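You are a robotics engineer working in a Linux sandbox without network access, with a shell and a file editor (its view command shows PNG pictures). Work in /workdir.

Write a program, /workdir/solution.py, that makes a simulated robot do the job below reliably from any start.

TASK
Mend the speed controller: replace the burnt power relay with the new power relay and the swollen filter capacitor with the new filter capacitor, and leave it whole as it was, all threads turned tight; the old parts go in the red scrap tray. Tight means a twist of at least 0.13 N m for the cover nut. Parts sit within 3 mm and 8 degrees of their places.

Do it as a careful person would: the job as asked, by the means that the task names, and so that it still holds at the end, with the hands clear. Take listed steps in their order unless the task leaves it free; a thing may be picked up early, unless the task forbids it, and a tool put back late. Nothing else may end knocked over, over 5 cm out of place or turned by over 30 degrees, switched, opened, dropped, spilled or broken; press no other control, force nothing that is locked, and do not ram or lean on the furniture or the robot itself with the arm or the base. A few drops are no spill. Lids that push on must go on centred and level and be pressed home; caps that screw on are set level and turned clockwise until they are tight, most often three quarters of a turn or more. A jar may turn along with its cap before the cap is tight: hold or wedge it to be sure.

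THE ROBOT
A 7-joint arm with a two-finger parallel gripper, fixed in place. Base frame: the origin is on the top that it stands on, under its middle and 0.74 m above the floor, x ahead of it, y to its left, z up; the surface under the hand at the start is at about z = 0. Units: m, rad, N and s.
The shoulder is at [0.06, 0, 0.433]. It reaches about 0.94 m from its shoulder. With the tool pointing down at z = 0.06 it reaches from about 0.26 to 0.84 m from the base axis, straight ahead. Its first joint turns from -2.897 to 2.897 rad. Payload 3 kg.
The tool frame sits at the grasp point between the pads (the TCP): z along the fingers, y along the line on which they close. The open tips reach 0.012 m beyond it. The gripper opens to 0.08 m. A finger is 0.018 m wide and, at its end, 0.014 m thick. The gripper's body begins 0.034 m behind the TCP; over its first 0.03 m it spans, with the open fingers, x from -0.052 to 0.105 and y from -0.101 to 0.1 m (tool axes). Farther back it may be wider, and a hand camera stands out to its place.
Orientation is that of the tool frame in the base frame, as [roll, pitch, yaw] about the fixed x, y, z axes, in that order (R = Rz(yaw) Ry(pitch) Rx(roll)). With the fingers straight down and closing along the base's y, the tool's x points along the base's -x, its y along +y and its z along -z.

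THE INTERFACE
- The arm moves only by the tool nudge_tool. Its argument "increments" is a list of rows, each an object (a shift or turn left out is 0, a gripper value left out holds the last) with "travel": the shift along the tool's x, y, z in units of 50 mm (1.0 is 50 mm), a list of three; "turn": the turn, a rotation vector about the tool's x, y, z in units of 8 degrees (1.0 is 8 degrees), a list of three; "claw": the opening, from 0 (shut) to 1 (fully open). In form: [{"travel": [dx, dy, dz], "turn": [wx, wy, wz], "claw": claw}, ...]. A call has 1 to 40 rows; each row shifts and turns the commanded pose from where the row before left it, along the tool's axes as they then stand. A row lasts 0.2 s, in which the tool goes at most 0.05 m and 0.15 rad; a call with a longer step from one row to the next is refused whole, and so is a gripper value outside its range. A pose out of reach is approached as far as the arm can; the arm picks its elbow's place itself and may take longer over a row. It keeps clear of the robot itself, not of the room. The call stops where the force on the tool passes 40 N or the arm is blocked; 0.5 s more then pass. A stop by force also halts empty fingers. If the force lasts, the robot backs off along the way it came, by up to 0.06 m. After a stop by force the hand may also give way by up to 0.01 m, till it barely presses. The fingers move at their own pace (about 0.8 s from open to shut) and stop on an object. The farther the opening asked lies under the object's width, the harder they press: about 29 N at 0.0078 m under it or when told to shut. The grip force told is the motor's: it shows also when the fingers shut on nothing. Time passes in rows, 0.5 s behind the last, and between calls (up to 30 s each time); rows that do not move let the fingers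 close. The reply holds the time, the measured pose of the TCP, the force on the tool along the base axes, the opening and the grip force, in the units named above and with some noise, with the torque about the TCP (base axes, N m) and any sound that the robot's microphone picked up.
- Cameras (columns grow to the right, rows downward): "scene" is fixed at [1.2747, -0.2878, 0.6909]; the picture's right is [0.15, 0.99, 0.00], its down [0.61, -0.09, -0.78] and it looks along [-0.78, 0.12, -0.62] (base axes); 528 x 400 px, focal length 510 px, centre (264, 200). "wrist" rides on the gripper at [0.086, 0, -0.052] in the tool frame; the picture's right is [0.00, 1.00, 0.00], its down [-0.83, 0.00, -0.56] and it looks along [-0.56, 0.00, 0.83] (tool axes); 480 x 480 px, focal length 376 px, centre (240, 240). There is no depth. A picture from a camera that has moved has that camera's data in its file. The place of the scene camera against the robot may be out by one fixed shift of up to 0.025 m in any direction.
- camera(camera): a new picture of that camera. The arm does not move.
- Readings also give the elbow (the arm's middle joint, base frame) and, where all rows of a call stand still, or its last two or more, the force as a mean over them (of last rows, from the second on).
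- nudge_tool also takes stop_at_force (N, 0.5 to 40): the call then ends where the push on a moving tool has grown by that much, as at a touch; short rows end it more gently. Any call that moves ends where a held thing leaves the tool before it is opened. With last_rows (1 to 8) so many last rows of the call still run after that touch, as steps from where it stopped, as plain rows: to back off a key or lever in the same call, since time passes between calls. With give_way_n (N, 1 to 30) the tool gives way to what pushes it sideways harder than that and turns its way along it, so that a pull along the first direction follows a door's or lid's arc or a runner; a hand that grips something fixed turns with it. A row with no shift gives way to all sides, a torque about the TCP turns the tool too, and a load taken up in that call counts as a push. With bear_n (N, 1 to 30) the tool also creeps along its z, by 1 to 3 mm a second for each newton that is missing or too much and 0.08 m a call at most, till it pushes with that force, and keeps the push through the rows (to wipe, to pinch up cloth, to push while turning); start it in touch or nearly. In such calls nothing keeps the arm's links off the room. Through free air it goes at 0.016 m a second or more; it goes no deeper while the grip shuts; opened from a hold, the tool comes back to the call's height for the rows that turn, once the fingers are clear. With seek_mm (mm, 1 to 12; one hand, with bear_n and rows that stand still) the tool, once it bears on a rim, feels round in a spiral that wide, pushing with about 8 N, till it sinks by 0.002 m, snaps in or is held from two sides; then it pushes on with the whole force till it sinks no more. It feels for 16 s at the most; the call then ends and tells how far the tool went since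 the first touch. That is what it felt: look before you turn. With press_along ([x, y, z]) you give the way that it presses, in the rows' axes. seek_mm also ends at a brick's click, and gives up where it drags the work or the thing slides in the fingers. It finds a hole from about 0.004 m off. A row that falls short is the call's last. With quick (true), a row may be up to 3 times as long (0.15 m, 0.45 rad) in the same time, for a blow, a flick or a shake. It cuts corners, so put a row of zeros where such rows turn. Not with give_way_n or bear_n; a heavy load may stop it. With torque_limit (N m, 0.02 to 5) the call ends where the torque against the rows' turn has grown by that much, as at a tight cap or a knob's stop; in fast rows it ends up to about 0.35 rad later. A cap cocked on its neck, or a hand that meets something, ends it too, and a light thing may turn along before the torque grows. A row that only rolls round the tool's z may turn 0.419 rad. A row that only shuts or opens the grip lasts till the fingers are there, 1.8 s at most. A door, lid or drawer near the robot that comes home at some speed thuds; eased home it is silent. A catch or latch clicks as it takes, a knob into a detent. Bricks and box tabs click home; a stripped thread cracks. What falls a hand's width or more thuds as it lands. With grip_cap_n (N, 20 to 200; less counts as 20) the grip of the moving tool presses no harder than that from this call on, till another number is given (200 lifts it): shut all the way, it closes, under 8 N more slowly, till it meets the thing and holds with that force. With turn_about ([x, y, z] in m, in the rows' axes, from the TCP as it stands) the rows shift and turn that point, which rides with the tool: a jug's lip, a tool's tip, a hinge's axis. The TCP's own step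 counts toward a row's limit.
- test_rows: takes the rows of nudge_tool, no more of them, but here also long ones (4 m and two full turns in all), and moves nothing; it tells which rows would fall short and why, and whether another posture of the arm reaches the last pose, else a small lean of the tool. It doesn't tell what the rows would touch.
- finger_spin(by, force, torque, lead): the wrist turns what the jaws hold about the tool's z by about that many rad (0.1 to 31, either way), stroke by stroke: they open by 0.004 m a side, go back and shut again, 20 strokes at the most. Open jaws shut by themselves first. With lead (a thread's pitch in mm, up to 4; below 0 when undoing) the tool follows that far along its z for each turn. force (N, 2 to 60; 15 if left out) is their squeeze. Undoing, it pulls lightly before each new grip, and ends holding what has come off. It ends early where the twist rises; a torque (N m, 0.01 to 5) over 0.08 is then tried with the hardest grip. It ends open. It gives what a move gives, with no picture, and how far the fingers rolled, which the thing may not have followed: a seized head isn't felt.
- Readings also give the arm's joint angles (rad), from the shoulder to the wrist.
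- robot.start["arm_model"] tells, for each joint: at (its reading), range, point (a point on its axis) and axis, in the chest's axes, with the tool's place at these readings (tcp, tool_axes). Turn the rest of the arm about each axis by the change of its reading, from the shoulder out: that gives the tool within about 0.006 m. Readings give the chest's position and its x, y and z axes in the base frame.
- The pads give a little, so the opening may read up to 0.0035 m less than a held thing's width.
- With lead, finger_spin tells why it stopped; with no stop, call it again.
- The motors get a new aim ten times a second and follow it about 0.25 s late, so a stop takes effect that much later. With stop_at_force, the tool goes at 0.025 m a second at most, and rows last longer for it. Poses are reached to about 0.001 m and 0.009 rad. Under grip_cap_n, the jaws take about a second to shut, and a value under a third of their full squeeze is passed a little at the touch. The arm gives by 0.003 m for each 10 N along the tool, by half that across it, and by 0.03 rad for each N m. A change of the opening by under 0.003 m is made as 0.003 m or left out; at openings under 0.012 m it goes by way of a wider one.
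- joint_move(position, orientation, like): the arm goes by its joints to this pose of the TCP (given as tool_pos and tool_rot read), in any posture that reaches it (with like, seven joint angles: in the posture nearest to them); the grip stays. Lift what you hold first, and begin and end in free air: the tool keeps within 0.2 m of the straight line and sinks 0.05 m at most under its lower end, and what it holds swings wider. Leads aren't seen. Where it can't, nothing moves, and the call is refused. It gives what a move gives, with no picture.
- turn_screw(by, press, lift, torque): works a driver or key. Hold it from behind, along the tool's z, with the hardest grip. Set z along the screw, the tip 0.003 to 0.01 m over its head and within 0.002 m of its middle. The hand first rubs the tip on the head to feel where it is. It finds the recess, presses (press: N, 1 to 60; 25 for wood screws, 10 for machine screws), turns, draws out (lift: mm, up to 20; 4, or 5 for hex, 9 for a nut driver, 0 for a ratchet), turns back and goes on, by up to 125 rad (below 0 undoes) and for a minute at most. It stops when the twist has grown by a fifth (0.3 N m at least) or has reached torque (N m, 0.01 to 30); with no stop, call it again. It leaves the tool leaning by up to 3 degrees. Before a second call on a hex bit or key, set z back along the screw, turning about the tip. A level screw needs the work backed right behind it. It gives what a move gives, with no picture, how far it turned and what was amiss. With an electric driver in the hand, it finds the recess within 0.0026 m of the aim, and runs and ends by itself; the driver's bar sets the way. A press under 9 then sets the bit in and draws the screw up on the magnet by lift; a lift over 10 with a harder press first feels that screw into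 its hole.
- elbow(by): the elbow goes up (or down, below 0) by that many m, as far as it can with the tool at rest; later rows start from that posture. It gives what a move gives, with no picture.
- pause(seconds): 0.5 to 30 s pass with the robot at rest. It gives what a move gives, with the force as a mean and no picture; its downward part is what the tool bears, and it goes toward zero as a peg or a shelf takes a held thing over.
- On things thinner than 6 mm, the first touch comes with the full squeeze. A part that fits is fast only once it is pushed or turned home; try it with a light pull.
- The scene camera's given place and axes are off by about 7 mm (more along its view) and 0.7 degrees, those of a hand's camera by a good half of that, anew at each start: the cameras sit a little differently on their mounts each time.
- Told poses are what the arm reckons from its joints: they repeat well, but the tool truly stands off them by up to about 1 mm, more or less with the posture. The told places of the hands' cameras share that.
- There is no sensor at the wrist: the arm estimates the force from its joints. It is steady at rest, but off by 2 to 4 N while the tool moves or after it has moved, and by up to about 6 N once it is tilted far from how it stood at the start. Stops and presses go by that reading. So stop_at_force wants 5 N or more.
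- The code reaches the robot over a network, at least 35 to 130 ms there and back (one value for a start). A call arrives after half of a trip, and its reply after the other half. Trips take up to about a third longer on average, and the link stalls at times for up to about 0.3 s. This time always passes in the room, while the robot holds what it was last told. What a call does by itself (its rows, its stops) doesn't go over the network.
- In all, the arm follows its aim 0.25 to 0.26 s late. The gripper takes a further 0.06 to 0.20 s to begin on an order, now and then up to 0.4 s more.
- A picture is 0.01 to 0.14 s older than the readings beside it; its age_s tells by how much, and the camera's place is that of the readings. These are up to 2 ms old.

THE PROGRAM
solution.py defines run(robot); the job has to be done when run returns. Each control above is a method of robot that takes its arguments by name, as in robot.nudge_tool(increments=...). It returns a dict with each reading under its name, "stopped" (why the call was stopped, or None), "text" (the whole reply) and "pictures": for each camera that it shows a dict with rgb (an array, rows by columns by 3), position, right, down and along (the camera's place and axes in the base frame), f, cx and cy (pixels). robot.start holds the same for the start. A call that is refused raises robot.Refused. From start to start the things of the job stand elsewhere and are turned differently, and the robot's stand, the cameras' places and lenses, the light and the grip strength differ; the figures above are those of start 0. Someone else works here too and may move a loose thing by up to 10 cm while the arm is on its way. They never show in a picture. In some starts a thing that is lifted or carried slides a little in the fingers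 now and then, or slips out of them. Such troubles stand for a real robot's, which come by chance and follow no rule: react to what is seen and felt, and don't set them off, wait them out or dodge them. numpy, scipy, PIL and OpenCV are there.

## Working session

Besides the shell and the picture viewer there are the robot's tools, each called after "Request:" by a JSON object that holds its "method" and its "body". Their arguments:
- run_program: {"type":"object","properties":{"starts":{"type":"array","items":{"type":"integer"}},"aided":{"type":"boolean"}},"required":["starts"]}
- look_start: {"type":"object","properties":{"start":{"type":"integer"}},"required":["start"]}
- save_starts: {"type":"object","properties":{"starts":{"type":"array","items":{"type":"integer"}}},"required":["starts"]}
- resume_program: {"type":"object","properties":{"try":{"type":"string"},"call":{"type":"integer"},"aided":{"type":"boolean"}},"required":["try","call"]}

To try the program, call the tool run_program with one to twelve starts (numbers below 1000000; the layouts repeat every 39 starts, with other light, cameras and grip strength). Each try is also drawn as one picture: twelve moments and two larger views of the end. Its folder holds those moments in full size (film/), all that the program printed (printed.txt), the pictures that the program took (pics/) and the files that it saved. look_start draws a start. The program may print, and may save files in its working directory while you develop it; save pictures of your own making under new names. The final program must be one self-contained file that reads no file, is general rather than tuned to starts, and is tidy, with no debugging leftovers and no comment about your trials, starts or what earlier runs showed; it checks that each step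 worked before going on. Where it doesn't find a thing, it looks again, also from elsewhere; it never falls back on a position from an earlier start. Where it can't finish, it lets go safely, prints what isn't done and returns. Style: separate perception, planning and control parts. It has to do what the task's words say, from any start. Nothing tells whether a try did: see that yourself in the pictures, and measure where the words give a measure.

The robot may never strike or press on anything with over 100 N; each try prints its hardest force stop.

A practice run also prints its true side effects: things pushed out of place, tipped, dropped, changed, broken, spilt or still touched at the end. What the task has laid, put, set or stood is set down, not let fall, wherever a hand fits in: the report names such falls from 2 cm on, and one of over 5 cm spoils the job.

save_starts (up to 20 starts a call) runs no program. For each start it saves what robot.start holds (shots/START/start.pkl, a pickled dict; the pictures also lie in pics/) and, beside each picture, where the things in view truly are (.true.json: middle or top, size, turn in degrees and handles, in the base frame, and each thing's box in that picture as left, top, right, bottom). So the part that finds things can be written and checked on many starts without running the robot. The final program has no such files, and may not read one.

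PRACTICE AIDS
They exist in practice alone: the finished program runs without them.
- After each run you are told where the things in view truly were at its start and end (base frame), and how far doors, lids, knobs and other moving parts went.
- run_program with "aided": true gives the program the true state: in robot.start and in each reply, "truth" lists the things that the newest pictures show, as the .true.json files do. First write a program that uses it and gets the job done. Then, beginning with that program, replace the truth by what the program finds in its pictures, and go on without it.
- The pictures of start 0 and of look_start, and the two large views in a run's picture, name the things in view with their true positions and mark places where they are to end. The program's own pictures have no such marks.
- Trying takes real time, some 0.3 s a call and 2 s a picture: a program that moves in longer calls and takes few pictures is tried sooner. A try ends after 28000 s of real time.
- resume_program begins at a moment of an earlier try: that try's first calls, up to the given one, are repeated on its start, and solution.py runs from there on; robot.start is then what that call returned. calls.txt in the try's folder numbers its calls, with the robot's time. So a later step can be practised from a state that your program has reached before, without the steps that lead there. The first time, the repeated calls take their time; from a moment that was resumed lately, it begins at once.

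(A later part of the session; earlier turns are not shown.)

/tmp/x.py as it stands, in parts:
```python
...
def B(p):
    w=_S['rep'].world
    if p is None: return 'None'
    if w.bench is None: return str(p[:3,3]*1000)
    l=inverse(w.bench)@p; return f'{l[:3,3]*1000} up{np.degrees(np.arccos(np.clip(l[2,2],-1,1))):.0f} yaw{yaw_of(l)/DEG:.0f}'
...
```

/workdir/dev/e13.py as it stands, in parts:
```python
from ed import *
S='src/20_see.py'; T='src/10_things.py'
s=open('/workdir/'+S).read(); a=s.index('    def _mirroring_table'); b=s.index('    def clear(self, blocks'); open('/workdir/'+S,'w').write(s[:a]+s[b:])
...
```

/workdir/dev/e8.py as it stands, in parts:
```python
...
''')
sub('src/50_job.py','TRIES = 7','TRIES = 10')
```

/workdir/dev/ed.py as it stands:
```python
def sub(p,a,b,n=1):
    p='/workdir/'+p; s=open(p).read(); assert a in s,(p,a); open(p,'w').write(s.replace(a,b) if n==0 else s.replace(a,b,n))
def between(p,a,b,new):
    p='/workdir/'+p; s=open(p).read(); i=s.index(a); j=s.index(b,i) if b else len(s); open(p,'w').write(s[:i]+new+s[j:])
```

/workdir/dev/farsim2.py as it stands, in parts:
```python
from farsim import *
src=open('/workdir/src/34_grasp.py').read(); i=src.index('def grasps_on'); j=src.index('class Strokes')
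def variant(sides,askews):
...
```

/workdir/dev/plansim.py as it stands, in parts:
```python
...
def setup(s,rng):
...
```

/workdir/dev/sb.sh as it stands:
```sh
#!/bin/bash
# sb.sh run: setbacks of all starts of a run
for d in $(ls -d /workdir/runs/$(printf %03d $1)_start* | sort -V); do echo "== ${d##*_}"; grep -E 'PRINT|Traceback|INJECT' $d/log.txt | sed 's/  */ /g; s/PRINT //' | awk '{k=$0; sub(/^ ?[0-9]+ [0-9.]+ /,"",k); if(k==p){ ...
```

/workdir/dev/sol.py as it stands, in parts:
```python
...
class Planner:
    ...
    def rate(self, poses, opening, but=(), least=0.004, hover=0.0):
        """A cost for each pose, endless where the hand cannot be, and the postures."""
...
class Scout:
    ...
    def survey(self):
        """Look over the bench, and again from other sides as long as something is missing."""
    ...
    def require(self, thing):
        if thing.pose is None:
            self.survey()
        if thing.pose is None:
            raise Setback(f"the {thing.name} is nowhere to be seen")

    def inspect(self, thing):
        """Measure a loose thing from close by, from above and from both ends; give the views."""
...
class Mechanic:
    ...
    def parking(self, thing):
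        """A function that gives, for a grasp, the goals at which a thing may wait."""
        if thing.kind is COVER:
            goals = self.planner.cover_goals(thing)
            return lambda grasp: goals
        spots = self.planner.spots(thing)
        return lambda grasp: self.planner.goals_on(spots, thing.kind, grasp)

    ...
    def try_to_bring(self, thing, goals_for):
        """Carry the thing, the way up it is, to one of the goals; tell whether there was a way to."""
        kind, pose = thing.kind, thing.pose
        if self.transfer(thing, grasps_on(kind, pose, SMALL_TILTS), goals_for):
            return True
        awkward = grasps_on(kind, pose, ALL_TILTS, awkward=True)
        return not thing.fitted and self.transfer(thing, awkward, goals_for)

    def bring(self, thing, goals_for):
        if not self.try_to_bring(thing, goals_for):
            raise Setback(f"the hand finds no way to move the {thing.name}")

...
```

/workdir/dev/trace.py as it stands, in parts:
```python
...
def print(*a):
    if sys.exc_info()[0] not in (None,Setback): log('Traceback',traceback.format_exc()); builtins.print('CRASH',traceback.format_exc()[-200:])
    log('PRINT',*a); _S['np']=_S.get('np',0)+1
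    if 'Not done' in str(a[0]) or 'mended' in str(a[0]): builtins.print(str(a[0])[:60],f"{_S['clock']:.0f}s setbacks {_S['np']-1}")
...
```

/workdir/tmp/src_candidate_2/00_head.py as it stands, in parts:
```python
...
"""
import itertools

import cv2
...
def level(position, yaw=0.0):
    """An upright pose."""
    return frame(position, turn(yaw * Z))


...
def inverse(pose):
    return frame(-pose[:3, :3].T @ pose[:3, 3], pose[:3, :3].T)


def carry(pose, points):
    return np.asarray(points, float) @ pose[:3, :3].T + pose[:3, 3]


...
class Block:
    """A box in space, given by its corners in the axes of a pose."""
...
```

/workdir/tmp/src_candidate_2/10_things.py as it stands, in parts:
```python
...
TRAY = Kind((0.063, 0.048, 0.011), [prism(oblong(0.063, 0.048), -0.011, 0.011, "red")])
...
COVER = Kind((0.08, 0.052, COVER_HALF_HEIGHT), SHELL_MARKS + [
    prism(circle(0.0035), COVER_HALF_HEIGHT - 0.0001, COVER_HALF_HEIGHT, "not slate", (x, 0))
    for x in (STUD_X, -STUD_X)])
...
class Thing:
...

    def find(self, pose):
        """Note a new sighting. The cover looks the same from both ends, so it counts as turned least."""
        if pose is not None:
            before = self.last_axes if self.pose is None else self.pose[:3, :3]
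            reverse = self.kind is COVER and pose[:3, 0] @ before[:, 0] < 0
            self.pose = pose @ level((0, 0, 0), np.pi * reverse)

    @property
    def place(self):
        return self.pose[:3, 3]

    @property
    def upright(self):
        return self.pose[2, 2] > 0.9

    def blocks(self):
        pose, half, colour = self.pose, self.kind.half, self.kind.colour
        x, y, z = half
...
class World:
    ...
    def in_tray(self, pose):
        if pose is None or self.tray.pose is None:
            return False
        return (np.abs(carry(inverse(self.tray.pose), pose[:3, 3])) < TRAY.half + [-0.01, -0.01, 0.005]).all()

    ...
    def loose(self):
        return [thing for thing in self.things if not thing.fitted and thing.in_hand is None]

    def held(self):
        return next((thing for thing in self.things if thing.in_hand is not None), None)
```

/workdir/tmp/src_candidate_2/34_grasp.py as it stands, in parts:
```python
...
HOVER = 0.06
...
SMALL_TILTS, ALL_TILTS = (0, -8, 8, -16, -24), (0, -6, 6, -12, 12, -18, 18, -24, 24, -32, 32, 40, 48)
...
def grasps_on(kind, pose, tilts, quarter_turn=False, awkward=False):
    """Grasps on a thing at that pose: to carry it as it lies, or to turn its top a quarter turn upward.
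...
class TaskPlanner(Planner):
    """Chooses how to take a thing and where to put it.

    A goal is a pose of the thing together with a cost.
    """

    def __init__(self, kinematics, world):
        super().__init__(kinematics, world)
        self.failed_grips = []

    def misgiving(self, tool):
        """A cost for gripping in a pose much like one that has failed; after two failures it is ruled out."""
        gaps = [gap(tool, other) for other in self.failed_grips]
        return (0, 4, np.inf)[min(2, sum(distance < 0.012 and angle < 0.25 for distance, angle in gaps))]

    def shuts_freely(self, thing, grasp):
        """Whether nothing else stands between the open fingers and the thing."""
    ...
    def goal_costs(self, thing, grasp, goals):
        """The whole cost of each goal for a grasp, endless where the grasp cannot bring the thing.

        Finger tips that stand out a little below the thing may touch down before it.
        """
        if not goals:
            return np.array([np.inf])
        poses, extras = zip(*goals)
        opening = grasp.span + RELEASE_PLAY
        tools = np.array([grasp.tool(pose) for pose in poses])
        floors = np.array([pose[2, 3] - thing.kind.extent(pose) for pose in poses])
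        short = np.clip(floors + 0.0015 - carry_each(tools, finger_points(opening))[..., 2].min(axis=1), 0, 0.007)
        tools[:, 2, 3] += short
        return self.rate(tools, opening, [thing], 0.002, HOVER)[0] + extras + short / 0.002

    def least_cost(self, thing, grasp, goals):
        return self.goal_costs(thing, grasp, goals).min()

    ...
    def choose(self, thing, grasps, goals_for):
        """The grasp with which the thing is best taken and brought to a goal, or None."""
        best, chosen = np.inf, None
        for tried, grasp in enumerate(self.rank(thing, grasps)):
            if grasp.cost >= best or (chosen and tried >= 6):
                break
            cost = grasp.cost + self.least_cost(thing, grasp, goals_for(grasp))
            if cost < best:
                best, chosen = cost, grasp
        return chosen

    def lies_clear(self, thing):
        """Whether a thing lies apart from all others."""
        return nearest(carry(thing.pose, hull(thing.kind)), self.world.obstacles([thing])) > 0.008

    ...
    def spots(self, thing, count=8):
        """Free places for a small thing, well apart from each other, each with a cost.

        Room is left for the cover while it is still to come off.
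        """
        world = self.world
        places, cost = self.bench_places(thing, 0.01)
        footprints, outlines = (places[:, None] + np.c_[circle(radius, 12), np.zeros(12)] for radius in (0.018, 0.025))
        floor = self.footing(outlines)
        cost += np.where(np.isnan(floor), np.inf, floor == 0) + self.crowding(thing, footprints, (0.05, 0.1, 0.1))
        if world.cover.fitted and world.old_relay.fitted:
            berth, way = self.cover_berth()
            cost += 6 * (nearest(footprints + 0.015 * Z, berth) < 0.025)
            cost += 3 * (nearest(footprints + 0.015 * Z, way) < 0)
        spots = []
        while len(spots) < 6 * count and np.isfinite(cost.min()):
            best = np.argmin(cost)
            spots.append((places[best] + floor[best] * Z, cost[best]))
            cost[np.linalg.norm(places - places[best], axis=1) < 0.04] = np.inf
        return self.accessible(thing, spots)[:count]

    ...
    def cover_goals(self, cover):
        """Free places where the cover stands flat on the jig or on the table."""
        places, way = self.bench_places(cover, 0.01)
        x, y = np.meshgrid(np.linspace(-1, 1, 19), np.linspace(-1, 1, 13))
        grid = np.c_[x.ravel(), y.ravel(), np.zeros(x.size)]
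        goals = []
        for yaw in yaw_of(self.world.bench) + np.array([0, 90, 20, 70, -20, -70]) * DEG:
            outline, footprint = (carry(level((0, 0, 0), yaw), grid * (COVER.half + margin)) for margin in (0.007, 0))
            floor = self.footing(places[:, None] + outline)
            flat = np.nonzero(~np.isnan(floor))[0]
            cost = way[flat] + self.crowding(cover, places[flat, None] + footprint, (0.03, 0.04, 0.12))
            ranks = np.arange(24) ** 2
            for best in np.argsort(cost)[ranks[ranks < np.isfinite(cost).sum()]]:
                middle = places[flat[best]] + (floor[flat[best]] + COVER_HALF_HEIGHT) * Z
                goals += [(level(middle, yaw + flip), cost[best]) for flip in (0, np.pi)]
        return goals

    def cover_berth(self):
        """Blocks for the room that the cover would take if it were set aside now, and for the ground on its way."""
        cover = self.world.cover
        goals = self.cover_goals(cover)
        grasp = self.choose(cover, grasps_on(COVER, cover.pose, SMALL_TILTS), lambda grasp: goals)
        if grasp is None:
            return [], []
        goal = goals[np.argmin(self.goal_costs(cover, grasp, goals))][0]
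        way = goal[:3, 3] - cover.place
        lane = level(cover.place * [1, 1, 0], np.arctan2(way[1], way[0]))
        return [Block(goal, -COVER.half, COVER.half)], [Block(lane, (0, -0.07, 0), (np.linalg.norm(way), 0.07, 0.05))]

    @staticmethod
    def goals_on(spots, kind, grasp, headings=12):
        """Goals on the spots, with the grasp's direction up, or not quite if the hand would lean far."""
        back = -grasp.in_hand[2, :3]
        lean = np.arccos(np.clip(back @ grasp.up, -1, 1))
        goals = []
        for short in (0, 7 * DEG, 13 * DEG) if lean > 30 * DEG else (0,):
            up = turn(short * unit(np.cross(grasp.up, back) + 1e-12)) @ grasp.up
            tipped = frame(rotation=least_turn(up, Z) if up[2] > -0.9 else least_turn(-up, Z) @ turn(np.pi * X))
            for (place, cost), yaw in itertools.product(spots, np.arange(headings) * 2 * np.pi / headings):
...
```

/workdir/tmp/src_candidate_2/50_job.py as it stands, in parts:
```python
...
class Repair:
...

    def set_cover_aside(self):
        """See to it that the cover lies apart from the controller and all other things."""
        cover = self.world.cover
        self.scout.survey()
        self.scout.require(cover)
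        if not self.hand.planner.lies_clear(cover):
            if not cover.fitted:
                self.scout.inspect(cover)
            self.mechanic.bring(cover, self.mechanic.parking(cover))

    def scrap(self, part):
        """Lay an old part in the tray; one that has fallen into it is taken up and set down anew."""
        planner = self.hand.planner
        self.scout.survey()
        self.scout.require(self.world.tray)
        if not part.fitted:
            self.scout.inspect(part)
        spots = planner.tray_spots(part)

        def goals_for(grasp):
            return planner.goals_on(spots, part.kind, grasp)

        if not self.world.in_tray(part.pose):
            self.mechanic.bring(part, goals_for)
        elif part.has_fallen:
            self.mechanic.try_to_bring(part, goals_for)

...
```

```bash
cd /workdir && OMP_NUM_THREADS=1 python3 dev/t63.py 2>&1 | cut -c1-220; cat dev/plansim.py | head -40; dev/sb.sh 48 2>&1 | tail -40
```

```text
50 [15.959    inf    inf    inf    inf    inf    inf    inf    inf    inf    inf    inf    inf    inf    inf    inf    inf    inf    inf    inf    inf    inf    inf    inf    inf    inf    inf    inf    inf    inf]
[0.36  0.02  0.028] -90 4.0 [ 0.     0.     0.03   0.032  0.03  -0.005  1.601  2.957  0.049 -1.48 ]
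[0.36  0.02  0.028] 90 4.0 [ 0.     0.     0.03   0.032  0.03  -0.01   1.429  2.957 -0.037  1.578]
[0.36  0.03  0.028] -90 4.0 [ 0.     0.     0.03   0.032  0.03  -0.006  1.558  2.957  0.049 -1.519]
[0.36  0.03  0.028] 90 4.0 [ 0.     0.     0.03   0.032  0.03  -0.008  1.475  2.957 -0.041  1.547]
[0.36  0.04  0.028] -90 4.07 [ 0.     0.     0.03   0.032  0.03  -0.007  1.512  2.957  0.05  -1.557]
[0.36  0.04  0.028] 90 4.07 [ 0.     0.     0.03   0.032  0.03  -0.006  1.519  2.957 -0.045  1.515]
[0.36  0.08  0.028] -90 4.22 [ 0.     0.     0.03   0.032  0.03  -0.016  1.319  2.957  0.06  -1.704]
[0.36  0.08  0.028] 90 4.22 [ 0.     0.     0.03   0.032  0.03  -0.003  1.661  2.957 -0.051  1.367]
[0.38  0.01  0.028] -90 4.36 [ 0.     0.     0.02   0.032  0.03  -0.005  1.943  2.957  0.038 -1.466]
[0.38  0.01  0.028] 90 4.36 [ 0.     0.     0.021  0.032  0.03  -0.014  1.594  2.957 -0.016  1.649]
[0.38  0.06  0.028] -70 4.5 [ 0.     0.     0.022  0.032  0.03  -0.01   1.307  2.957  0.04  -1.995]
[0.38  0.06  0.028] 110 4.5 [ 0.     0.     0.018  0.032  0.03  -0.008  2.017  2.957 -0.055  1.166]
[0.38  0.07  0.028] -70 4.81 [ 0.     0.     0.022  0.032  0.03  -0.012  1.271  2.957  0.042 -2.037]
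[0.38  0.07  0.028] 110 4.81 [ 0.     0.     0.018  0.032  0.03  -0.008  2.017  2.957 -0.056  1.123]
[0.37  0.08  0.028] -90 4.96 [ 0.     0.     0.03   0.032  0.03  -0.017  1.403  2.957  0.048 -1.723]
[0.37  0.08  0.028] 90 4.96 [ 0.     0.     0.03   0.032  0.03  -0.004  1.81   2.957 -0.045  1.375]
[ 0.37  -0.11   0.028] 70 15.959361697592556 True
[0.39  0.1   0.028] 0 inf False
[ 0.39  -0.03   0.028] 0 inf False
[0.39  0.1   0.028] 180 inf False
[ 0.39  -0.06   0.028] 0 inf False
[ 0.39  -0.06   0.028] 180 inf False
[ 0.038  0.625  0.023  1.888 -0.005  0.768 -3.081] 0.008255409561427951
[[ 1.     1.     0.005  0.002  0.03   0.03   8.173  0.607  0.003 -1.457]] 10.104326699871429 True
0.028 0.0 [ 0.     1.     0.006  0.005  0.03   0.03  15.29   0.5   -0.001 -1.38 ]
0.028 0.67 [ 1.     1.     0.003  0.002  0.03   0.03  10.875  0.565  0.005 -1.484]
0.028 0.67 [ 0.     1.     0.009  0.005  0.03   0.03  15.479  0.5   -0.083 -1.308]
0.028 1.33 [ 1.     1.     0.002 -0.001  0.03   0.03   5.912  0.643  0.006 -1.605]
0.028 2.0 [ 1.     1.     0.001 -0.003  0.03   0.03   6.052  0.641  0.009 -1.718]
0.028 0.0 [ 0.     1.     0.006  0.005  0.03   0.03  15.398  0.5   -0.005  1.761]
0.028 0.67 [ 0.     1.     0.009  0.005  0.03   0.03  15.757  0.5   -0.101  1.831]
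0.028 0.67 [ 1.     1.     0.003  0.002  0.03   0.03  10.875  0.565  0.005  1.658]
0.028 1.33 [ 0.     0.     0.013  0.005  0.03   0.03  16.187  0.5   -0.219  1.887]
0.028 2.0 [ 0.     0.     0.017  0.005  0.03   0.03  16.424  0.5   -0.335  1.934]
0.02 0.0 [ 0.     1.     0.016  0.008  0.03   0.03  15.29   0.5   -0.001 -2.95 ]
0.02 0.67 [ 0.     0.     0.01   0.007  0.03   0.015 15.658  0.5    0.019 -2.96 ]
0.02 0.67 [ 1.     1.     0.023  0.007  0.03   0.03   0.12   0.951 -0.001 -2.919]
0.02 1.33 [ 0.     0.     0.005  0.006  0.03  -0.043 15.663  0.5    0.037 -2.963]
0.02 2.0 [ 0.     0.     0.001  0.005  0.03   0.03  18.216  0.5   -1.88  -3.568]
0.02 0.0 [ 0.     1.     0.016  0.008  0.03   0.03  15.29   0.5   -0.001  0.191]
0.02 0.67 [ 1.     1.     0.012  0.007  0.03   0.03   0.12   0.951 -0.001  0.223]
0.02 0.67 [ 0.     0.     0.01   0.007  0.03   0.015 15.658  0.5    0.019  0.181]
0.02 1.33 [ 1.     1.     0.007  0.006  0.03   0.03   0.002  1.146 -0.007  0.284]
0.02 2.0 [ 1.     1.     0.005  0.005  0.03   0.03   0.088  1.262 -0.038  0.388]
[[ 1.     1.     0.003  0.002  0.03   0.03   0.602  0.836 -0.017  1.764]] inf True
0.028 0.0 [ 1.     1.     0.006  0.005  0.03   0.03   3.179  0.688  0.    -1.25 ]
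0.028 0.67 [ 1.     1.     0.003  0.002  0.03   0.03   0.536  0.825  0.002 -1.375]
0.028 0.67 [ 0.     1.     0.009  0.005  0.03   0.03  15.358  0.5   -0.059 -1.178]
0.028 1.33 [ 1.     1.     0.002 -0.001  0.03   0.03   0.276  0.892  0.005 -1.522]
0.028 2.0 [ 1.     1.     0.001 -0.003  0.03   0.03   0.198  0.92   0.008 -1.675]
0.028 0.0 [ 1.     1.     0.006  0.005  0.03   0.03   3.66   0.686 -0.089  1.862]
0.028 0.67 [ 0.     1.     0.009  0.005  0.03   0.03  16.151  0.5   -0.115  1.954]
0.028 0.67 [ 1.     1.     0.003  0.002  0.03   0.03   0.648  0.825 -0.013  1.76 ]
0.028 1.33 [ 0.     0.     0.013  0.005  0.03   0.03  16.719  0.5   -0.223  1.997]
0.028 2.0 [ 0.     0.     0.017  0.005  0.03   0.03  16.751  0.5   -0.329  1.997]
0.02 0.0 [ 1.     1.     0.016  0.008  0.03   0.03   3.151  0.688  0.    -2.821]
0.02 0.67 [ 0.     0.     0.01   0.007  0.03   0.026 15.663  0.5    0.036 -2.839]
0.02 0.67 [ 1.     1.     0.023  0.007  0.03   0.03   0.019  1.023 -0.002 -2.767]
0.02 1.33 [ 0.     0.     0.005  0.006  0.03  -0.015 15.672  0.5    0.067 -2.848]
0.02 2.0 [ 0.     0.     0.001  0.005  0.03   0.03  18.181  0.5   -1.761 -3.568]
0.02 0.0 [1.    1.    0.016 0.008 0.03  0.03  3.216 0.687 0.    0.32 ]
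0.02 0.67 [ 1.     1.     0.012  0.007  0.03   0.03   0.019  1.022 -0.002  0.375]
0.02 0.67 [ 0.     0.     0.01   0.007  0.03   0.026 15.663  0.5    0.036  0.303]
0.02 1.33 [ 1.     1.     0.007  0.006  0.03   0.03   0.004  1.192 -0.012  0.477]
0.02 2.0 [ 1.     1.     0.005  0.005  0.03   0.03   0.074  1.294 -0.059  0.643]
import sys,json,time,glob,pickle; sys.path.insert(0,'/workdir/dev')
from sol import *
def setup(s,rng):
    st=pickle.load(open(f'/workdir/shots/{s}/start.pkl','rb')); T={}
    for f in glob.glob(f'/workdir/shots/{s}/**/*.true.json',recursive=True):
        j=json.load(open(f)); j=j['things'] if isinstance(j,dict) else j
        for t in j: T.setdefault(t['name'],t)
    w=World(); c=T['vented cover']; b=level((*c['centre'][:2],0),c['yaw']*DEG)
    if b[:2,0]@b[:2,3]>0: b=b@level((0,0,0),np.pi)
    w.assume_closed(b); w.chart=bench_chart(b,0.003); x,y=w.chart.x,w.chart.y
    w.bare_table=np.float32((abs(x)<0.48)&(y>-0.21)&(y<0.15)&~((abs(x)<0.305)&(y>-0.135)&(y<0.12)))
    w.leaflet=b@frame((0,0.14,0),turn(-LEAFLET_LEAN*X))
    t=T.get('scrap tray'); w.tray.pose=level(t['centre'],t['yaw']*DEG) if t else b@frame((0.19,0.02,0.019))
    for th,n in ((w.new_relay,'new power relay'),(w.new_capacitor,'new filter capacitor')):
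        t=T.get(n) or dict(centre=carry(b,(0.15 if th is w.new_relay else 0.22,-0.085,0.02)),tilt=90)
        R=turn((rng.integers(2)*np.pi+t.get('yaw',0)*DEG)*Z)@turn(t['tilt']*DEG*(X if th.kind.is_round or t['centre'][2]<0.02 else Y))
        th.pose=th.kind.resting(frame(t['centre'],R),w.floor_under(np.array(t['centre']),th))
    return w,TaskPlanner(Kinematics(st),w)
import os; FLIP=os.environ.get("FLIP")
def sim(s):
    w,pl=setup(s%39,np.random.default_rng(s)); out=[]; H=[]; B=lambda p:tuple((carry(inverse(w.bench),p[:3,3])[:2]*100).round().astype(int).tolist())
    class M(Mechanic):
        def __init__(s): s.planner,s.world=pl,w
        def transfer(s,thing,grasps,goals_for):
            g=pl.choose(thing,grasps,goals_for)
            if not g: r=pl.rank(thing,grasps); out.append(f'x{len(r)}/{len(goals_for(r[0])) if r else 0}'); return False
            a=g.tool(thing.pose); out.append(f'a{g.askew/DEG:.0f}') if g.askew else 0; thing.in_hand=g.in_hand; goal=pl.goal_from(pl.kinematics.solve([shifted(a,(0.071 if thing.kind is COVER and thing.fitted else 0.035)*Z)])[0][0],thing,g,goals_for(g),0.075 if thing.kind is COVER and not thing.fitted else 0.06 if len(goals_for(g)) in (1,18) else 0.035); tl=lambda p:int(np.degrees(np.arcsin(p[2,0])))
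            out.append(f'{tl(a)}>{tl(g.tool(goal))}{B(goal)}'.replace(' ','')); thing.in_hand=g.in_hand; a0=shifted(a,(0.071 if thing.kind is COVER and thing.fitted else 0.035)*Z); b0=shifted(g.tool(goal),(0.075 if thing.kind is COVER and not thing.fitted else 0.06 if goal[2,3]>0.04 else 0.035)*Z)
            try:
                r=pl.route(pl.kinematics.solve([a0])[0][0],b0,g.width); H.append((thing.name.split()[-1][:3],int(1000*max([p[2,3] for p,_ in r]+[a0[2,3]])),int(1000*max(a0[2,3],b0[2,3]))))
            except Setback as e: H.append((thing.name,999,0))
            thing.in_hand=None; thing.pose=thing.kind.resting(goal,goal[2,3]-thing.kind.extent(goal)); thing.fitted=False; return True
    m=M(); t0=time.time(); S=[]
    try:
        for n in w.nuts:
            k=pl.strokes(n,n.place); S.append(k); g=Grasp(inverse(k.pose(n.place,k.high))@n.pose,0.022,Z,0); GG=m.parking(n)(g); goal=GG[np.argmin(pl.goal_costs(n,g,GG))][0]; n.pose=goal; n.fitted=False
            out.append(f'N{k.tilt/DEG:.0f}/{k.span:.1f}{B(goal)}'.replace(' ',''))
        out.append('C'); m.bring(w.cover,m.parking(w.cover))
        for old,new,place,L in ((w.old_relay,w.new_relay,RELAY_PLACE,'R'),(w.old_capacitor,w.new_capacitor,CAPACITOR_PLACE,'K')):
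            out.append('|'+L); sp=pl.tray_spots(old); m.bring(old,lambda g:pl.goals_on(sp,old.kind,g)); out[-1]=out[-1].split('(')[0]
== start1027
382 fit the new relay: the new relay has slid in the fingers
== start1029
175 take off the cover: the hand gets to no place for the cover x10
492 Not done: take off the cover; scrap the burnt relay; fit the
== start1030
== start1035
374 fit the new relay: the hand gets to no place for the new relay
```

View /workdir/runs/048_start1029/film.png

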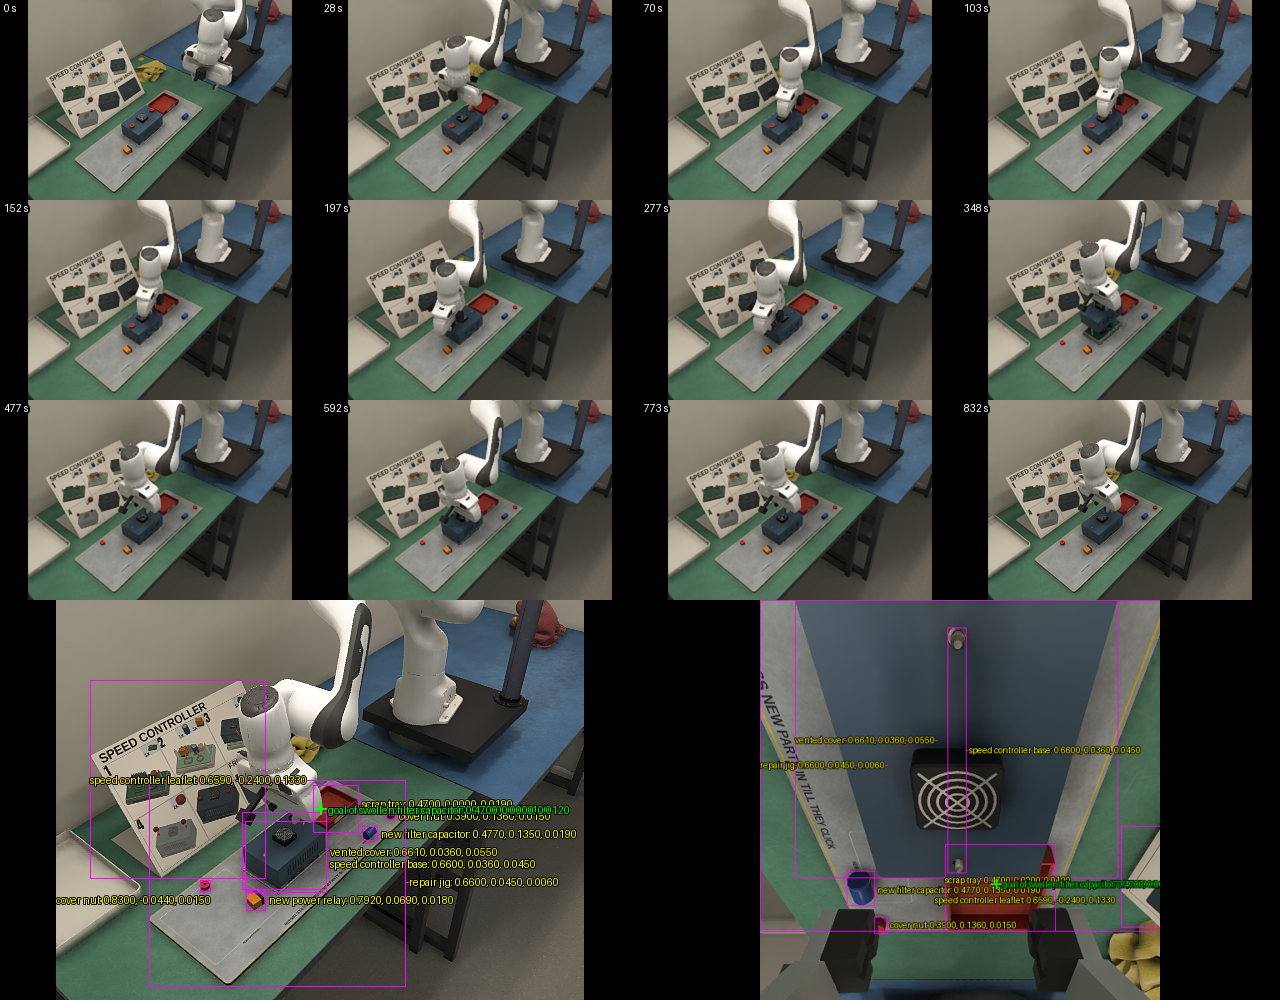

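```bash
cd /workdir && sed -n 1,30p src/00_head.py && python3 - <<'E'
import sys; sys.path.insert(0,'dev')
from ed import *
f='src/34_grasp.py'
sub(f,'''        Finger tips that stand out a little below the thing may touch down before it.
''','''        Finger tips that stand out a little below the thing may touch down before it. A plan keeps
        some clearance in reserve, as the thing may come to lie a little differently in the fingers.
''')
sub(f,'''        return self.rate(tools, opening, [thing], 0.002, HOVER)[0] + extras + short / 0.002
''','''        clearance = 0.0025 if thing.in_hand is None else 0.001
        return self.rate(tools, opening, [thing], clearance, HOVER)[0] + extras + short / 0.002
''')
sub(f,'''            if grasp.cost >= best or (chosen and tried >= 6):
                break
            cost = grasp.cost + self.least_cost(thing, grasp, goals_for(grasp))
''','''            goals = goals_for(grasp)
            at_least = grasp.cost + min((cost for _, cost in goals), default=0)
            if chosen and (at_least > best - 0.5 or tried * len(goals) > 2000):
                break
            cost = grasp.cost + self.least_cost(thing, grasp, goals)
''')
sub(f,'''        if world.cover.fitted and world.old_relay.fitted:
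            berth, way = self.cover_berth()
''','''        if self.cover_must_move():
            berth, way = self.room_for_cover()
''')
sub(f,'''            ranks = np.arange(24) ** 2
            for best in np.argsort(cost)[ranks[ranks < np.isfinite(cost).sum()]]:
''','''            ranks = np.unique(np.int32(np.arange(24) ** 2 / 24 ** 2 * np.isfinite(cost).sum()))
            for best in np.argsort(cost)[ranks] if np.isfinite(cost).any() else ():
''')
between(f,'    def cover_berth(self):','    @staticmethod\n    def goals_on','''    def cover_must_move(self):
        """Whether the cover has yet to be set aside."""
        cover = self.world.cover
        closed_for_good = cover.fitted and self.world.new_capacitor.fitted
        return cover.pose is not None and not closed_for_good and not self.lies_clear(cover)

    def cover_berth(self):
        """The cost of setting the cover aside now, and the goal that it would come to, if there is one."""
        cover = self.world.cover
        goals = self.cover_goals(cover)
        grasp = self.choose(cover, grasps_on(COVER, cover.pose, SMALL_TILTS), lambda grasp: goals)
        if grasp is None:
            return np.inf, None
        costs = self.goal_costs(cover, grasp, goals)
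        return costs.min(), goals[np.argmin(costs)][0]

    def cover_plan(self):
        """The cover's goal, and the small thing that is to be moved out of its way first; either may be None."""
        world = self.world
        (best, goal), blocker = self.cover_berth(), None
        for thing in world.small_things():
            if best > 2 * self.MOVE_COST:
                with thing.taken_away():
                    cost, berth = self.cover_berth()
                if cost + self.MOVE_COST < best:
                    best, goal, blocker = cost + self.MOVE_COST, berth, thing
        return goal, blocker

    def room_for_cover(self):
        """Blocks for the room that the cover is to take when it is set aside, and for the ground on its way."""
        goal, start = self.cover_plan()[0], self.world.cover.place
        if goal is None:
            return [], []
        way = goal[:3, 3] - start
        lane = level(start * [1, 1, 0], np.arctan2(way[1], way[0]))
        return [Block(goal, -COVER.half, COVER.half)], [Block(lane, (0, -0.07, 0), (np.linalg.norm(way), 0.07, 0.05))]

''')
sub(f,'''    A goal is a pose of the thing together with a cost.
    """

''','''    A goal is a pose of the thing together with a cost.
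    """

    MOVE_COST = 5.0  # of moving one more thing

''')
f='src/10_things.py'
sub(f,'''    @property
    def place(self):
''','''    @contextlib.contextmanager
    def taken_away(self):
        """For planning: the thing counts as gone for the while."""
        pose, self.pose = self.pose, None
        try:
            yield
        finally:
            self.pose = pose

    @property
    def place(self):
''')
sub(f,'''    def held(self):
''','''    def small_things(self):
        """The loose nuts and parts that are known to lie outside of the tray."""
        return [thing for thing in self.loose()
                if thing.kind not in (COVER, TRAY) and thing.pose is not None and not self.in_tray(thing.pose)]

    def held(self):
''')
sub('src/00_head.py','import itertools\n','import contextlib\nimport itertools\n')
f='src/50_job.py'
between(f,'    def set_cover_aside(self):','    def scrap(self','''    def set_cover_aside(self):
        """See to it that the cover lies apart from the controller and all other things; make room if need be."""
        cover, planner = self.world.cover, self.hand.planner
        self.scout.survey()
        self.scout.require(cover)
        if planner.cover_must_move():
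            if not cover.fitted:
                self.scout.inspect(cover)
            blocker = planner.cover_plan()[1]
            if blocker:
                self.scout.inspect(blocker)
                self.mechanic.try_to_bring(blocker, self.mechanic.parking(blocker))
            self.mechanic.bring(cover, self.mechanic.parking(cover))

''')
E
dev/mk.sh
cat > dev/t64.py <<'E'
import plansim; from plansim import *
def one(s):
    w,pl=setup(s,np.random.default_rng(s)); t0=time.time(); 
    for n in w.nuts: n.pose=None
    c,g=pl.cover_berth(); t1=time.time(); g2,b=pl.cover_plan(); B=lambda p:None if p is None else (carry(inverse(w.bench),p[:3,3])[:2]*100).round().astype(int).tolist()
    return f'{s} cost {c:.1f} {B(g)} {t1-t0:.1f}s plan {B(g2)} {b and b.name} {time.time()-t1:.1f}s'
if __name__=='__main__':
    from multiprocessing import Pool
    with Pool(2) as p:
        for r in p.imap(one,range(39)): print(r,flush=True)
E
cd dev && OMP_NUM_THREADS=1 timeout 560 python3 t64.py
```

```text
"""Mend the speed controller: open it, swap the relay and the capacitor, close it again.

The file has five parts: geometry, the models of the things, perception, planning and control,
followed by the job itself. Poses are 4 x 4 matrices in the base frame unless said otherwise.
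The bench frame lies on the table under the middle of the controller, with x along the
controller towards the scrap tray's end of the jig and y towards the leaflet.
"""
import itertools

import cv2
import numpy as np
from scipy.optimize import least_squares
from scipy.spatial.transform import Rotation


class Setback(Exception):
    """A step did not work out; it may be tried again."""


# ------------------------------------------------------------------------------------------------
# Geometry
# ------------------------------------------------------------------------------------------------

X, Y, Z = np.eye(3)
DEG = np.pi / 180


def frame(position=(0, 0, 0), rotation=np.eye(3)):
    pose = np.eye(4)
    pose[:3, :3], pose[:3, 3] = rotation, position
0 cost 3.8 [37, -1] 3.4s plan [37, -1] None 3.3s
1 cost 2.9 [39, -1] 3.1s plan [39, -1] None 3.0s
2 cost 4.7 [39, -1] 3.1s plan [39, -1] None 3.2s
3 cost 4.3 [-15, 2] 3.0s plan [-15, 2] None 3.0s
4 cost 3.9 [37, 6] 2.8s plan [37, 6] None 2.8s
5 cost 7.8 [37, -12] 3.3s plan [37, -12] None 3.3s
6 cost 7.5 [38, 6] 4.0s plan [38, 6] None 4.0s
7 cost 6.0 [36, -5] 3.1s plan [36, -5] None 3.1s
8 cost 3.6 [37, 6] 3.2s plan [37, 6] None 3.1s
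9 cost 2.6 [37, 3] 3.0s plan [37, 3] None 3.1s
10 cost 6.6 [36, -12] 3.4s plan [36, -12] None 3.3s
11 cost 3.2 [-16, 2] 3.0s plan [-16, 2] None 2.9s
12 cost 8.5 [38, 6] 2.9s plan [38, 6] None 2.9s
13 cost 5.6 [37, 6] 2.8s plan [37, 6] None 2.8s
14 cost 6.8 [-18, -6] 2.9s plan [-18, -6] None 2.9s
15 cost 10.1 [37, -13] 3.0s plan [-16, 2] new relay 5.7s
16 cost 4.0 [-15, -1] 3.2s plan [-15, -1] None 3.3s
17 cost 1.4 [-16, 2] 2.8s plan [-16, 2] None 2.9s
18 cost 2.9 [39, 0] 3.0s plan [39, 0] None 3.1s
19 cost 3.9 [37, 6] 3.0s plan [37, 6] None 3.0s
20 cost 3.2 [-16, 2] 2.9s plan [-16, 2] None 3.0s
21 cost 2.2 [37, -12] 2.9s plan [37, -12] None 2.8s
22 cost 2.8 [39, -1] 3.2s plan [39, -1] None 3.3s
23 cost 2.7 [37, 3] 3.2s plan [37, 3] None 3.2s
24 cost 4.0 [36, 2] 3.0s plan [36, 2] None 2.9s
25 cost 7.1 [37, -12] 3.1s plan [37, -12] None 2.9s
26 cost 5.5 [36, 3] 3.1s plan [36, 3] None 3.1s
27 cost 9.8 [-23, 1] 2.6s plan [-23, 1] None 2.6s
28 cost 3.4 [37, 6] 3.0s plan [37, 6] None 3.1s
29 cost 4.1 [38, -2] 3.3s plan [38, -2] None 3.3s
30 cost 6.2 [36, 2] 3.2s plan [36, 2] None 3.1s
31 cost 6.7 [37, 5] 3.9s plan [37, 5] None 3.8s
32 cost 4.0 [-15, -1] 3.4s plan [-15, -1] None 3.5s
33 cost 6.8 [36, -12] 3.5s plan [36, -12] None 3.4s
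34 cost 5.5 [-18, 4] 3.5s plan [-18, 4] None 3.5s
35 cost 7.1 [39, -8] 3.2s plan [39, -8] None 3.0s
36 cost 2.7 [37, 2] 2.9s plan [37, 2] None 2.9s
37 cost 1.6 [-16, 2] 2.9s plan [-16, 2] None 3.0s
38 cost 2.0 [-16, 2] 2.8s plan [-16, 2] None 2.8s
```

```bash
cd /workdir && cat dev/movesim.py | head -40; head -30 tmp/move0.txt; nproc; cat tmp/draw.log | head -45
```

```text
# displace a new part by up to 10 cm and see whether the planner gets it to its socket
import sys; sys.path.insert(0,'/workdir/dev')
from plansim import *
def one(s):
    rng=np.random.default_rng(s); w,pl=setup(s%39,rng)
    w.cover.fitted=False; w.cover.pose=w.bench@level((0.4,0.0,0.028),np.pi/2)
    for n,y in zip(w.nuts,(0.3,0.35)): n.fitted=False; n.pose=w.bench@frame((y,0.13,0.0065))
    which=rng.integers(2); new,old,place=((w.new_relay,w.old_relay,RELAY_PLACE),(w.new_capacitor,w.old_capacitor,CAPACITOR_PLACE))[which]
    old.fitted=False; old.pose=w.tray.pose@frame((0.03,0,0.007)); p0=new.pose
    for _ in range(100):
        a=rng.uniform(0,2*np.pi); r=rng.uniform(0.06,0.1); p=shifted(p0,(r*np.cos(a),r*np.sin(a),0)); l=carry(inverse(w.bench),p[:3,3])
        new.pose=new.kind.resting(p,w.floor_under(p[:3,3],new))
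        if l[1]>-0.195 and pl.lies_clear(new) and not w.in_tray(new.pose) and new.place[2]<0.03: break
    start=new.pose.copy(); out=[]
    class M(Mechanic):
        def __init__(s): s.planner,s.world=pl,w
        def transfer(s,thing,grasps,goals_for):
            g=pl.choose(thing,grasps,goals_for)
            if not g: out.append('x'); return False
            G=goals_for(g); goal=G[np.argmin(pl.goal_costs(thing,g,G))][0]; out.append(f'a{g.askew/DEG:.0f}' if g.askew else 'o')
            thing.pose=thing.kind.resting(goal,goal[2,3]-thing.kind.extent(goal)); return True
        def draw_near(s,thing,*a):
            d=pl.drag(thing) if hasattr(pl,'drag') else None
            if d is None: raise Setback('no drag')
            out.append('D'); p=shifted(thing.pose,d[1]); thing.pose=thing.kind.resting(p,w.floor_under(p[:3,3],thing))
    m=M(); pose=w.bench@frame((*place,BOARD_TOP+new.kind.half[2])); G=[(pose@level((0,0,0),y*DEG),0) for y in (range(0,360,20) if new.kind.is_round else [0])]
    try:
        for i in range(6):
            if new.upright and m.transfer(new,grasps_on(new.kind,new.pose,SMALL_TILTS),lambda g:G): break
            m.lay_better(new,lambda g:G,SMALL_TILTS)
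        else: raise Setback('never')
    except Setback as e: out.append(f'FAIL {e}')
    return f"{s} L{s%39} {new.name} {(carry(inverse(w.bench),start[:3,3])*1000).round()} d{np.linalg.norm(start[:3,3]-pl.kinematics.points[1]):.3f} "+' '.join(out)
if __name__=='__main__':
    from multiprocessing import Pool
    with Pool(2) as p:
        for r in p.imap(one,map(int,sys.argv[1:])): print(r,flush=True)
0 L0 new capacitor [ 187. -169.   11.] d0.703 o o
1 L1 new capacitor [ 321. -149.   11.] d0.673 o o
2 L2 new relay [-26. 108.  18.] d0.803 x x a28 o o
3 L3 new relay [  67. -140.   10.] d0.764 o o
4 L4 new capacitor [151. -57.  19.] d0.627 x o o o
5 L5 new relay [  3. -92.  18.] d0.789 x o o o
6 L6 new capacitor [285. -56.  19.] d0.616 x o o o
7 L7 new capacitor [ 141. -185.   11.] d0.766 o o
8 L8 new relay [  83. -165.   10.] d0.858 o o
9 L9 new capacitor [ 324. -156.   11.] d0.693 x o o o
10 L10 new relay [-94. -98.  18.] d0.886 x o o o
11 L11 new capacitor [266. -85.  23.] d0.581 o
12 L12 new capacitor [ 248. -102.   19.] d0.692 o o
13 L13 new capacitor [ 118. -122.   23.] d0.796 o
14 L14 new capacitor [269. -43.  19.] d0.556 x o o o
15 L15 new capacitor [ 218. -153.   11.] d0.600 x o o o
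16 L16 new capacitor [123. -90.  19.] d0.698 x o o o
17 L17 new relay [ 137. -142.   10.] d0.661 x x o o o
18 L18 new relay [  79. -183.   10.] d0.854 o o
19 L19 new relay [-183.  -59.   18.] d0.904 x o o o
20 L20 new relay [ 139. -107.   18.] d0.676 x o o o
21 L21 new relay [132. 104.  18.] d0.728 x o o x o o
22 L22 new capacitor [146. -97.  19.] d0.764 o o
23 L23 new relay [ 111. -124.   18.] d0.801 o o
24 L24 new capacitor [ 281. -101.   23.] d0.660 o
25 L25 new capacitor [ 142. -116.   23.] d0.693 o
26 L26 new capacitor [ 209. -163.   11.] d0.687 o o
27 L27 new relay [-177.  -72.   18.] d0.852 x o o o
28 L28 new relay [ 133. -112.   18.] d0.755 o o
29 L29 new capacitor [ 268. -165.   11.] d0.731 o o
2
0 nut2/12 nut2/12 cov2/13 rel2/11 x rel2/7 rel1/6 rel1/11 cap2/8 cap1/6 cap1/11 cov4/14 nut2/15 nut2/15 46s slow10
1 nut2/12 nut2/12 cov2/13 rel2/11 x x rel1/5 rel1/6 rel2/11 cap2/8 cap1/6 cap1/11 cov2/13 nut1/15 nut2/15 54s slow10
2 nut2/12 nut2/12 cov2/13 rel2/11 x rel3/13 rel3/8 rel1/11 cap2/8 cap3/8 cap1/11 cov2/13 nut2/15 nut2/15 36s slow4
3 nut2/12 nut2/12 cov2/12 rel2/11 rel1/6 rel1/11 cap2/8 cap2/8 cap1/11 cov3/15 nut2/15 nut2/15 41s slow10
4 nut2/12 nut2/12 cov2/13 rel2/11 x rel1/5 rel3/8 rel2/11 cap2/8 cap3/8 cap2/11 cov2/13 nut2/15 nut1/15 32s slow2
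5 nut2/12 nut2/12 cov2/13 rel2/8 rel2/6 rel1/11 cap2/8 x cap1/5 cap3/8 cap1/11 cov2/13 nut2/15 nut1/15 35s slow5
6 nut1/12 nut2/12 cov2/13 rel2/11 x rel3/8 rel3/10 rel2/11 cap2/8 x cap1/5 cap1/6 cap1/11 cov2/13 nut1/15 nut2/15 43s slow5
7 nut2/12 nut2/12 cov2/13 rel2/11 x rel1/5 rel3/8 rel1/11 cap2/8 cap3/8 cap2/11 cov2/13 nut1/15 nut2/15 35s slow4
8 nut2/12 nut2/12 cov2/13 rel2/11 rel4/13 rel2/11 cap2/8 cap1/6 cap1/11 cov2/13 nut2/15 nut2/15 32s slow3
9 nut2/12 nut2/12 cov2/13 rel2/11 rel1/6 rel2/11 cap2/8 x cap1/5 cap1/6 cap1/11 cov2/13 nut2/15 nut2/15 37s slow5
10 nut2/12 nut2/12 cov2/13 rel2/11 x rel2/7 rel3/8 rel1/11 cap2/8 x cap1/5 cap3/8 cap2/11 cov2/13 nut1/15 nut2/15 38s slow2
11 nut2/12 nut2/12 cov2/12 rel2/11 x x rel1/5 rel1/6 rel1/11 cap2/8 cap2/11 cov2/12 nut2/15 nut2/15 50s slow3
12 nut2/12 nut2/12 cov2/13 rel2/11 x x rel3/8 rel3/8 rel2/11 cap2/8 x cap1/5 cap1/6 cap1/11 cov2/13 nut2/15 nut2/15 56s slow6
13 nut2/12 nut2/12 cov2/13 rel2/11 x rel3/8 rel3/8 rel2/12 cap2/8 cap1/11 cov2/13 nut2/15 nut2/15 33s slow4
14 nut2/12 nut2/12 cov2/14 rel2/11 x rel3/13 rel3/8 rel1/11 cap2/8 cap3/8 cap1/11 cov3/15 nut2/15 nut1/15 42s slow6
15 nut1/12 nut2/12 cov2/12 rel2/11 x rel1/5 rel3/8 rel1/11 cap2/8 cap3/8 cap1/11 cov2/14 nut1/15 nut1/15 33s slow3
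16 nut1/12 nut2/12 cov3/15 rel2/11 rel4/13 rel2/11 cap2/8 cap3/8 cap1/11 cov3/15 nut1/15 nut2/15 36s slow6
17 nut2/12 nut2/12 cov2/12 rel2/11 rel1/6 rel1/11 cap2/9 cap2/8 cap1/11 cov2/12 nut1/15 nut2/15 33s slow3
18 nut2/12 nut2/12 cov2/13 rel2/11 x rel3/10 rel3/8 rel1/11 cap2/8 cap4/13 cap1/11 cov2/13 nut2/15 nut2/15 63s slow24
19 nut2/12 nut2/12 cov2/13 rel2/11 x rel3/8 rel3/8 rel2/11 cap2/8 cap2/6 cap1/11 cov2/13 nut2/15 nut2/15 35s slow3
20 nut1/12 nut2/12 cov2/12 rel2/11 x x rel3/8 rel3/8 rel2/11 cap2/8 cap4/13 cap1/11 cov2/12 nut1/15 nut2/15 57s slow6
21 nut2/12 nut2/12 cov2/13 rel2/8 x x rel2/7 rel3/8 rel2/11 cap2/8 cap2/6 cap1/11 cov2/13 nut2/15 nut2/15 50s slow3
22 nut2/12 nut2/12 cov2/13 rel2/11 x rel1/5 rel3/8 rel2/11 cap2/8 cap3/13 cap2/11 cov2/13 nut2/15 nut2/15 37s slow4
23 nut2/12 nut2/12 cov2/13 rel2/11 x rel2/7 rel4/13 rel1/11 cap2/11 cap3/8 cap1/11 cov2/13 nut2/15 nut2/15 35s slow3
24 nut2/12 nut2/12 cov2/13 rel2/11 x x rel1/5 rel3/8 rel1/11 cap2/8 cap2/11 cov2/13 nut2/15 nut2/15 41s slow5
25 nut2/12 nut2/12 cov2/13 rel2/11 x x rel2/7 rel3/8 rel1/11 cap2/8 cap2/11 cov2/13 nut1/15 nut2/15 45s slow5
26 nut2/12 nut2/12 cov2/13 rel2/11 x rel2/7 rel1/6 rel1/11 cap2/8 cap4/16 cap1/11 cov4/14 nut1/15 nut2/15 41s slow6
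27 nut2/12 nut2/12 cov2/14 rel2/11 x rel1/5 rel3/8 rel1/11 cap2/8 x cap1/5 cap1/6 cap1/11 cov2/14 nut1/15 nut1/15 40s slow4
28 nut2/12 nut2/12 cov2/13 rel2/11 x rel1/5 rel3/13 rel1/11 cap2/8 cap3/8 cap2/11 cov2/13 nut2/15 nut2/15 35s slow4
29 nut2/12 nut2/12 cov2/13 rel2/11 x rel3/13 rel3/8 rel1/11 cap2/8 x cap1/5 cap1/6 cap1/11 cov2/13 nut2/15 nut2/15 45s slow6
30 nut2/12 nut2/12 cov2/13 rel2/11 x rel3/8 rel1/6 rel1/11 cap2/8 cap4/13 cap1/11 cov2/13 nut2/15 nut2/15 45s slow8
31 nut2/12 nut2/12 cov2/13 rel2/11 x rel1/5 rel1/6 rel1/11 cap2/8 x cap1/5 cap1/6 cap1/11 cov2/13 nut1/15 nut2/15 34s slow2
32 nut1/12 nut2/12 cov3/15 rel2/11 rel1/6 rel2/11 cap2/8 cap4/13 cap1/11 cov3/15 nut1/15 nut2/15 38s slow6
33 nut2/12 nut2/12 cov2/13 rel2/11 x rel2/7 rel3/8 rel1/11 cap2/9 x cap1/5 cap1/6 cap1/11 cov2/13 nut1/15 nut1/15 42s slow3
34 nut2/12 nut2/12 cov2/13 rel2/11 x rel2/7 rel3/8 rel1/11 cap2/9 cap4/13 cap1/11 cov2/13 nut2/15 nut1/15 35s slow3
35 nut2/12 nut2/12 cov2/13 rel2/11 x x rel2/7 rel3/10 rel2/11 cap2/8 x cap1/5 cap3/8 cap1/11 cov2/13 nut1/15 nut2/15 46s slow4
36 nut2/12 nut2/12 cov2/13 rel2/11 x rel1/5 rel2/6 rel2/11 cap2/8 cap1/6 cap1/11 cov2/13 nut1/15 nut2/15 34s slow3
37 nut2/12 nut2/12 cov2/12 rel2/11 rel2/10 rel1/11 cap2/8 x cap1/5 cap1/6 cap2/11 cov2/12 nut1/15 nut1/15 41s slow7
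38 nut2/12 nut2/12 cov2/12 rel2/11 rel2/8 rel1/11 cap2/8 cap4/13 cap2/11 cov2/12 nut2/15 nut1/15 36s slow7
```

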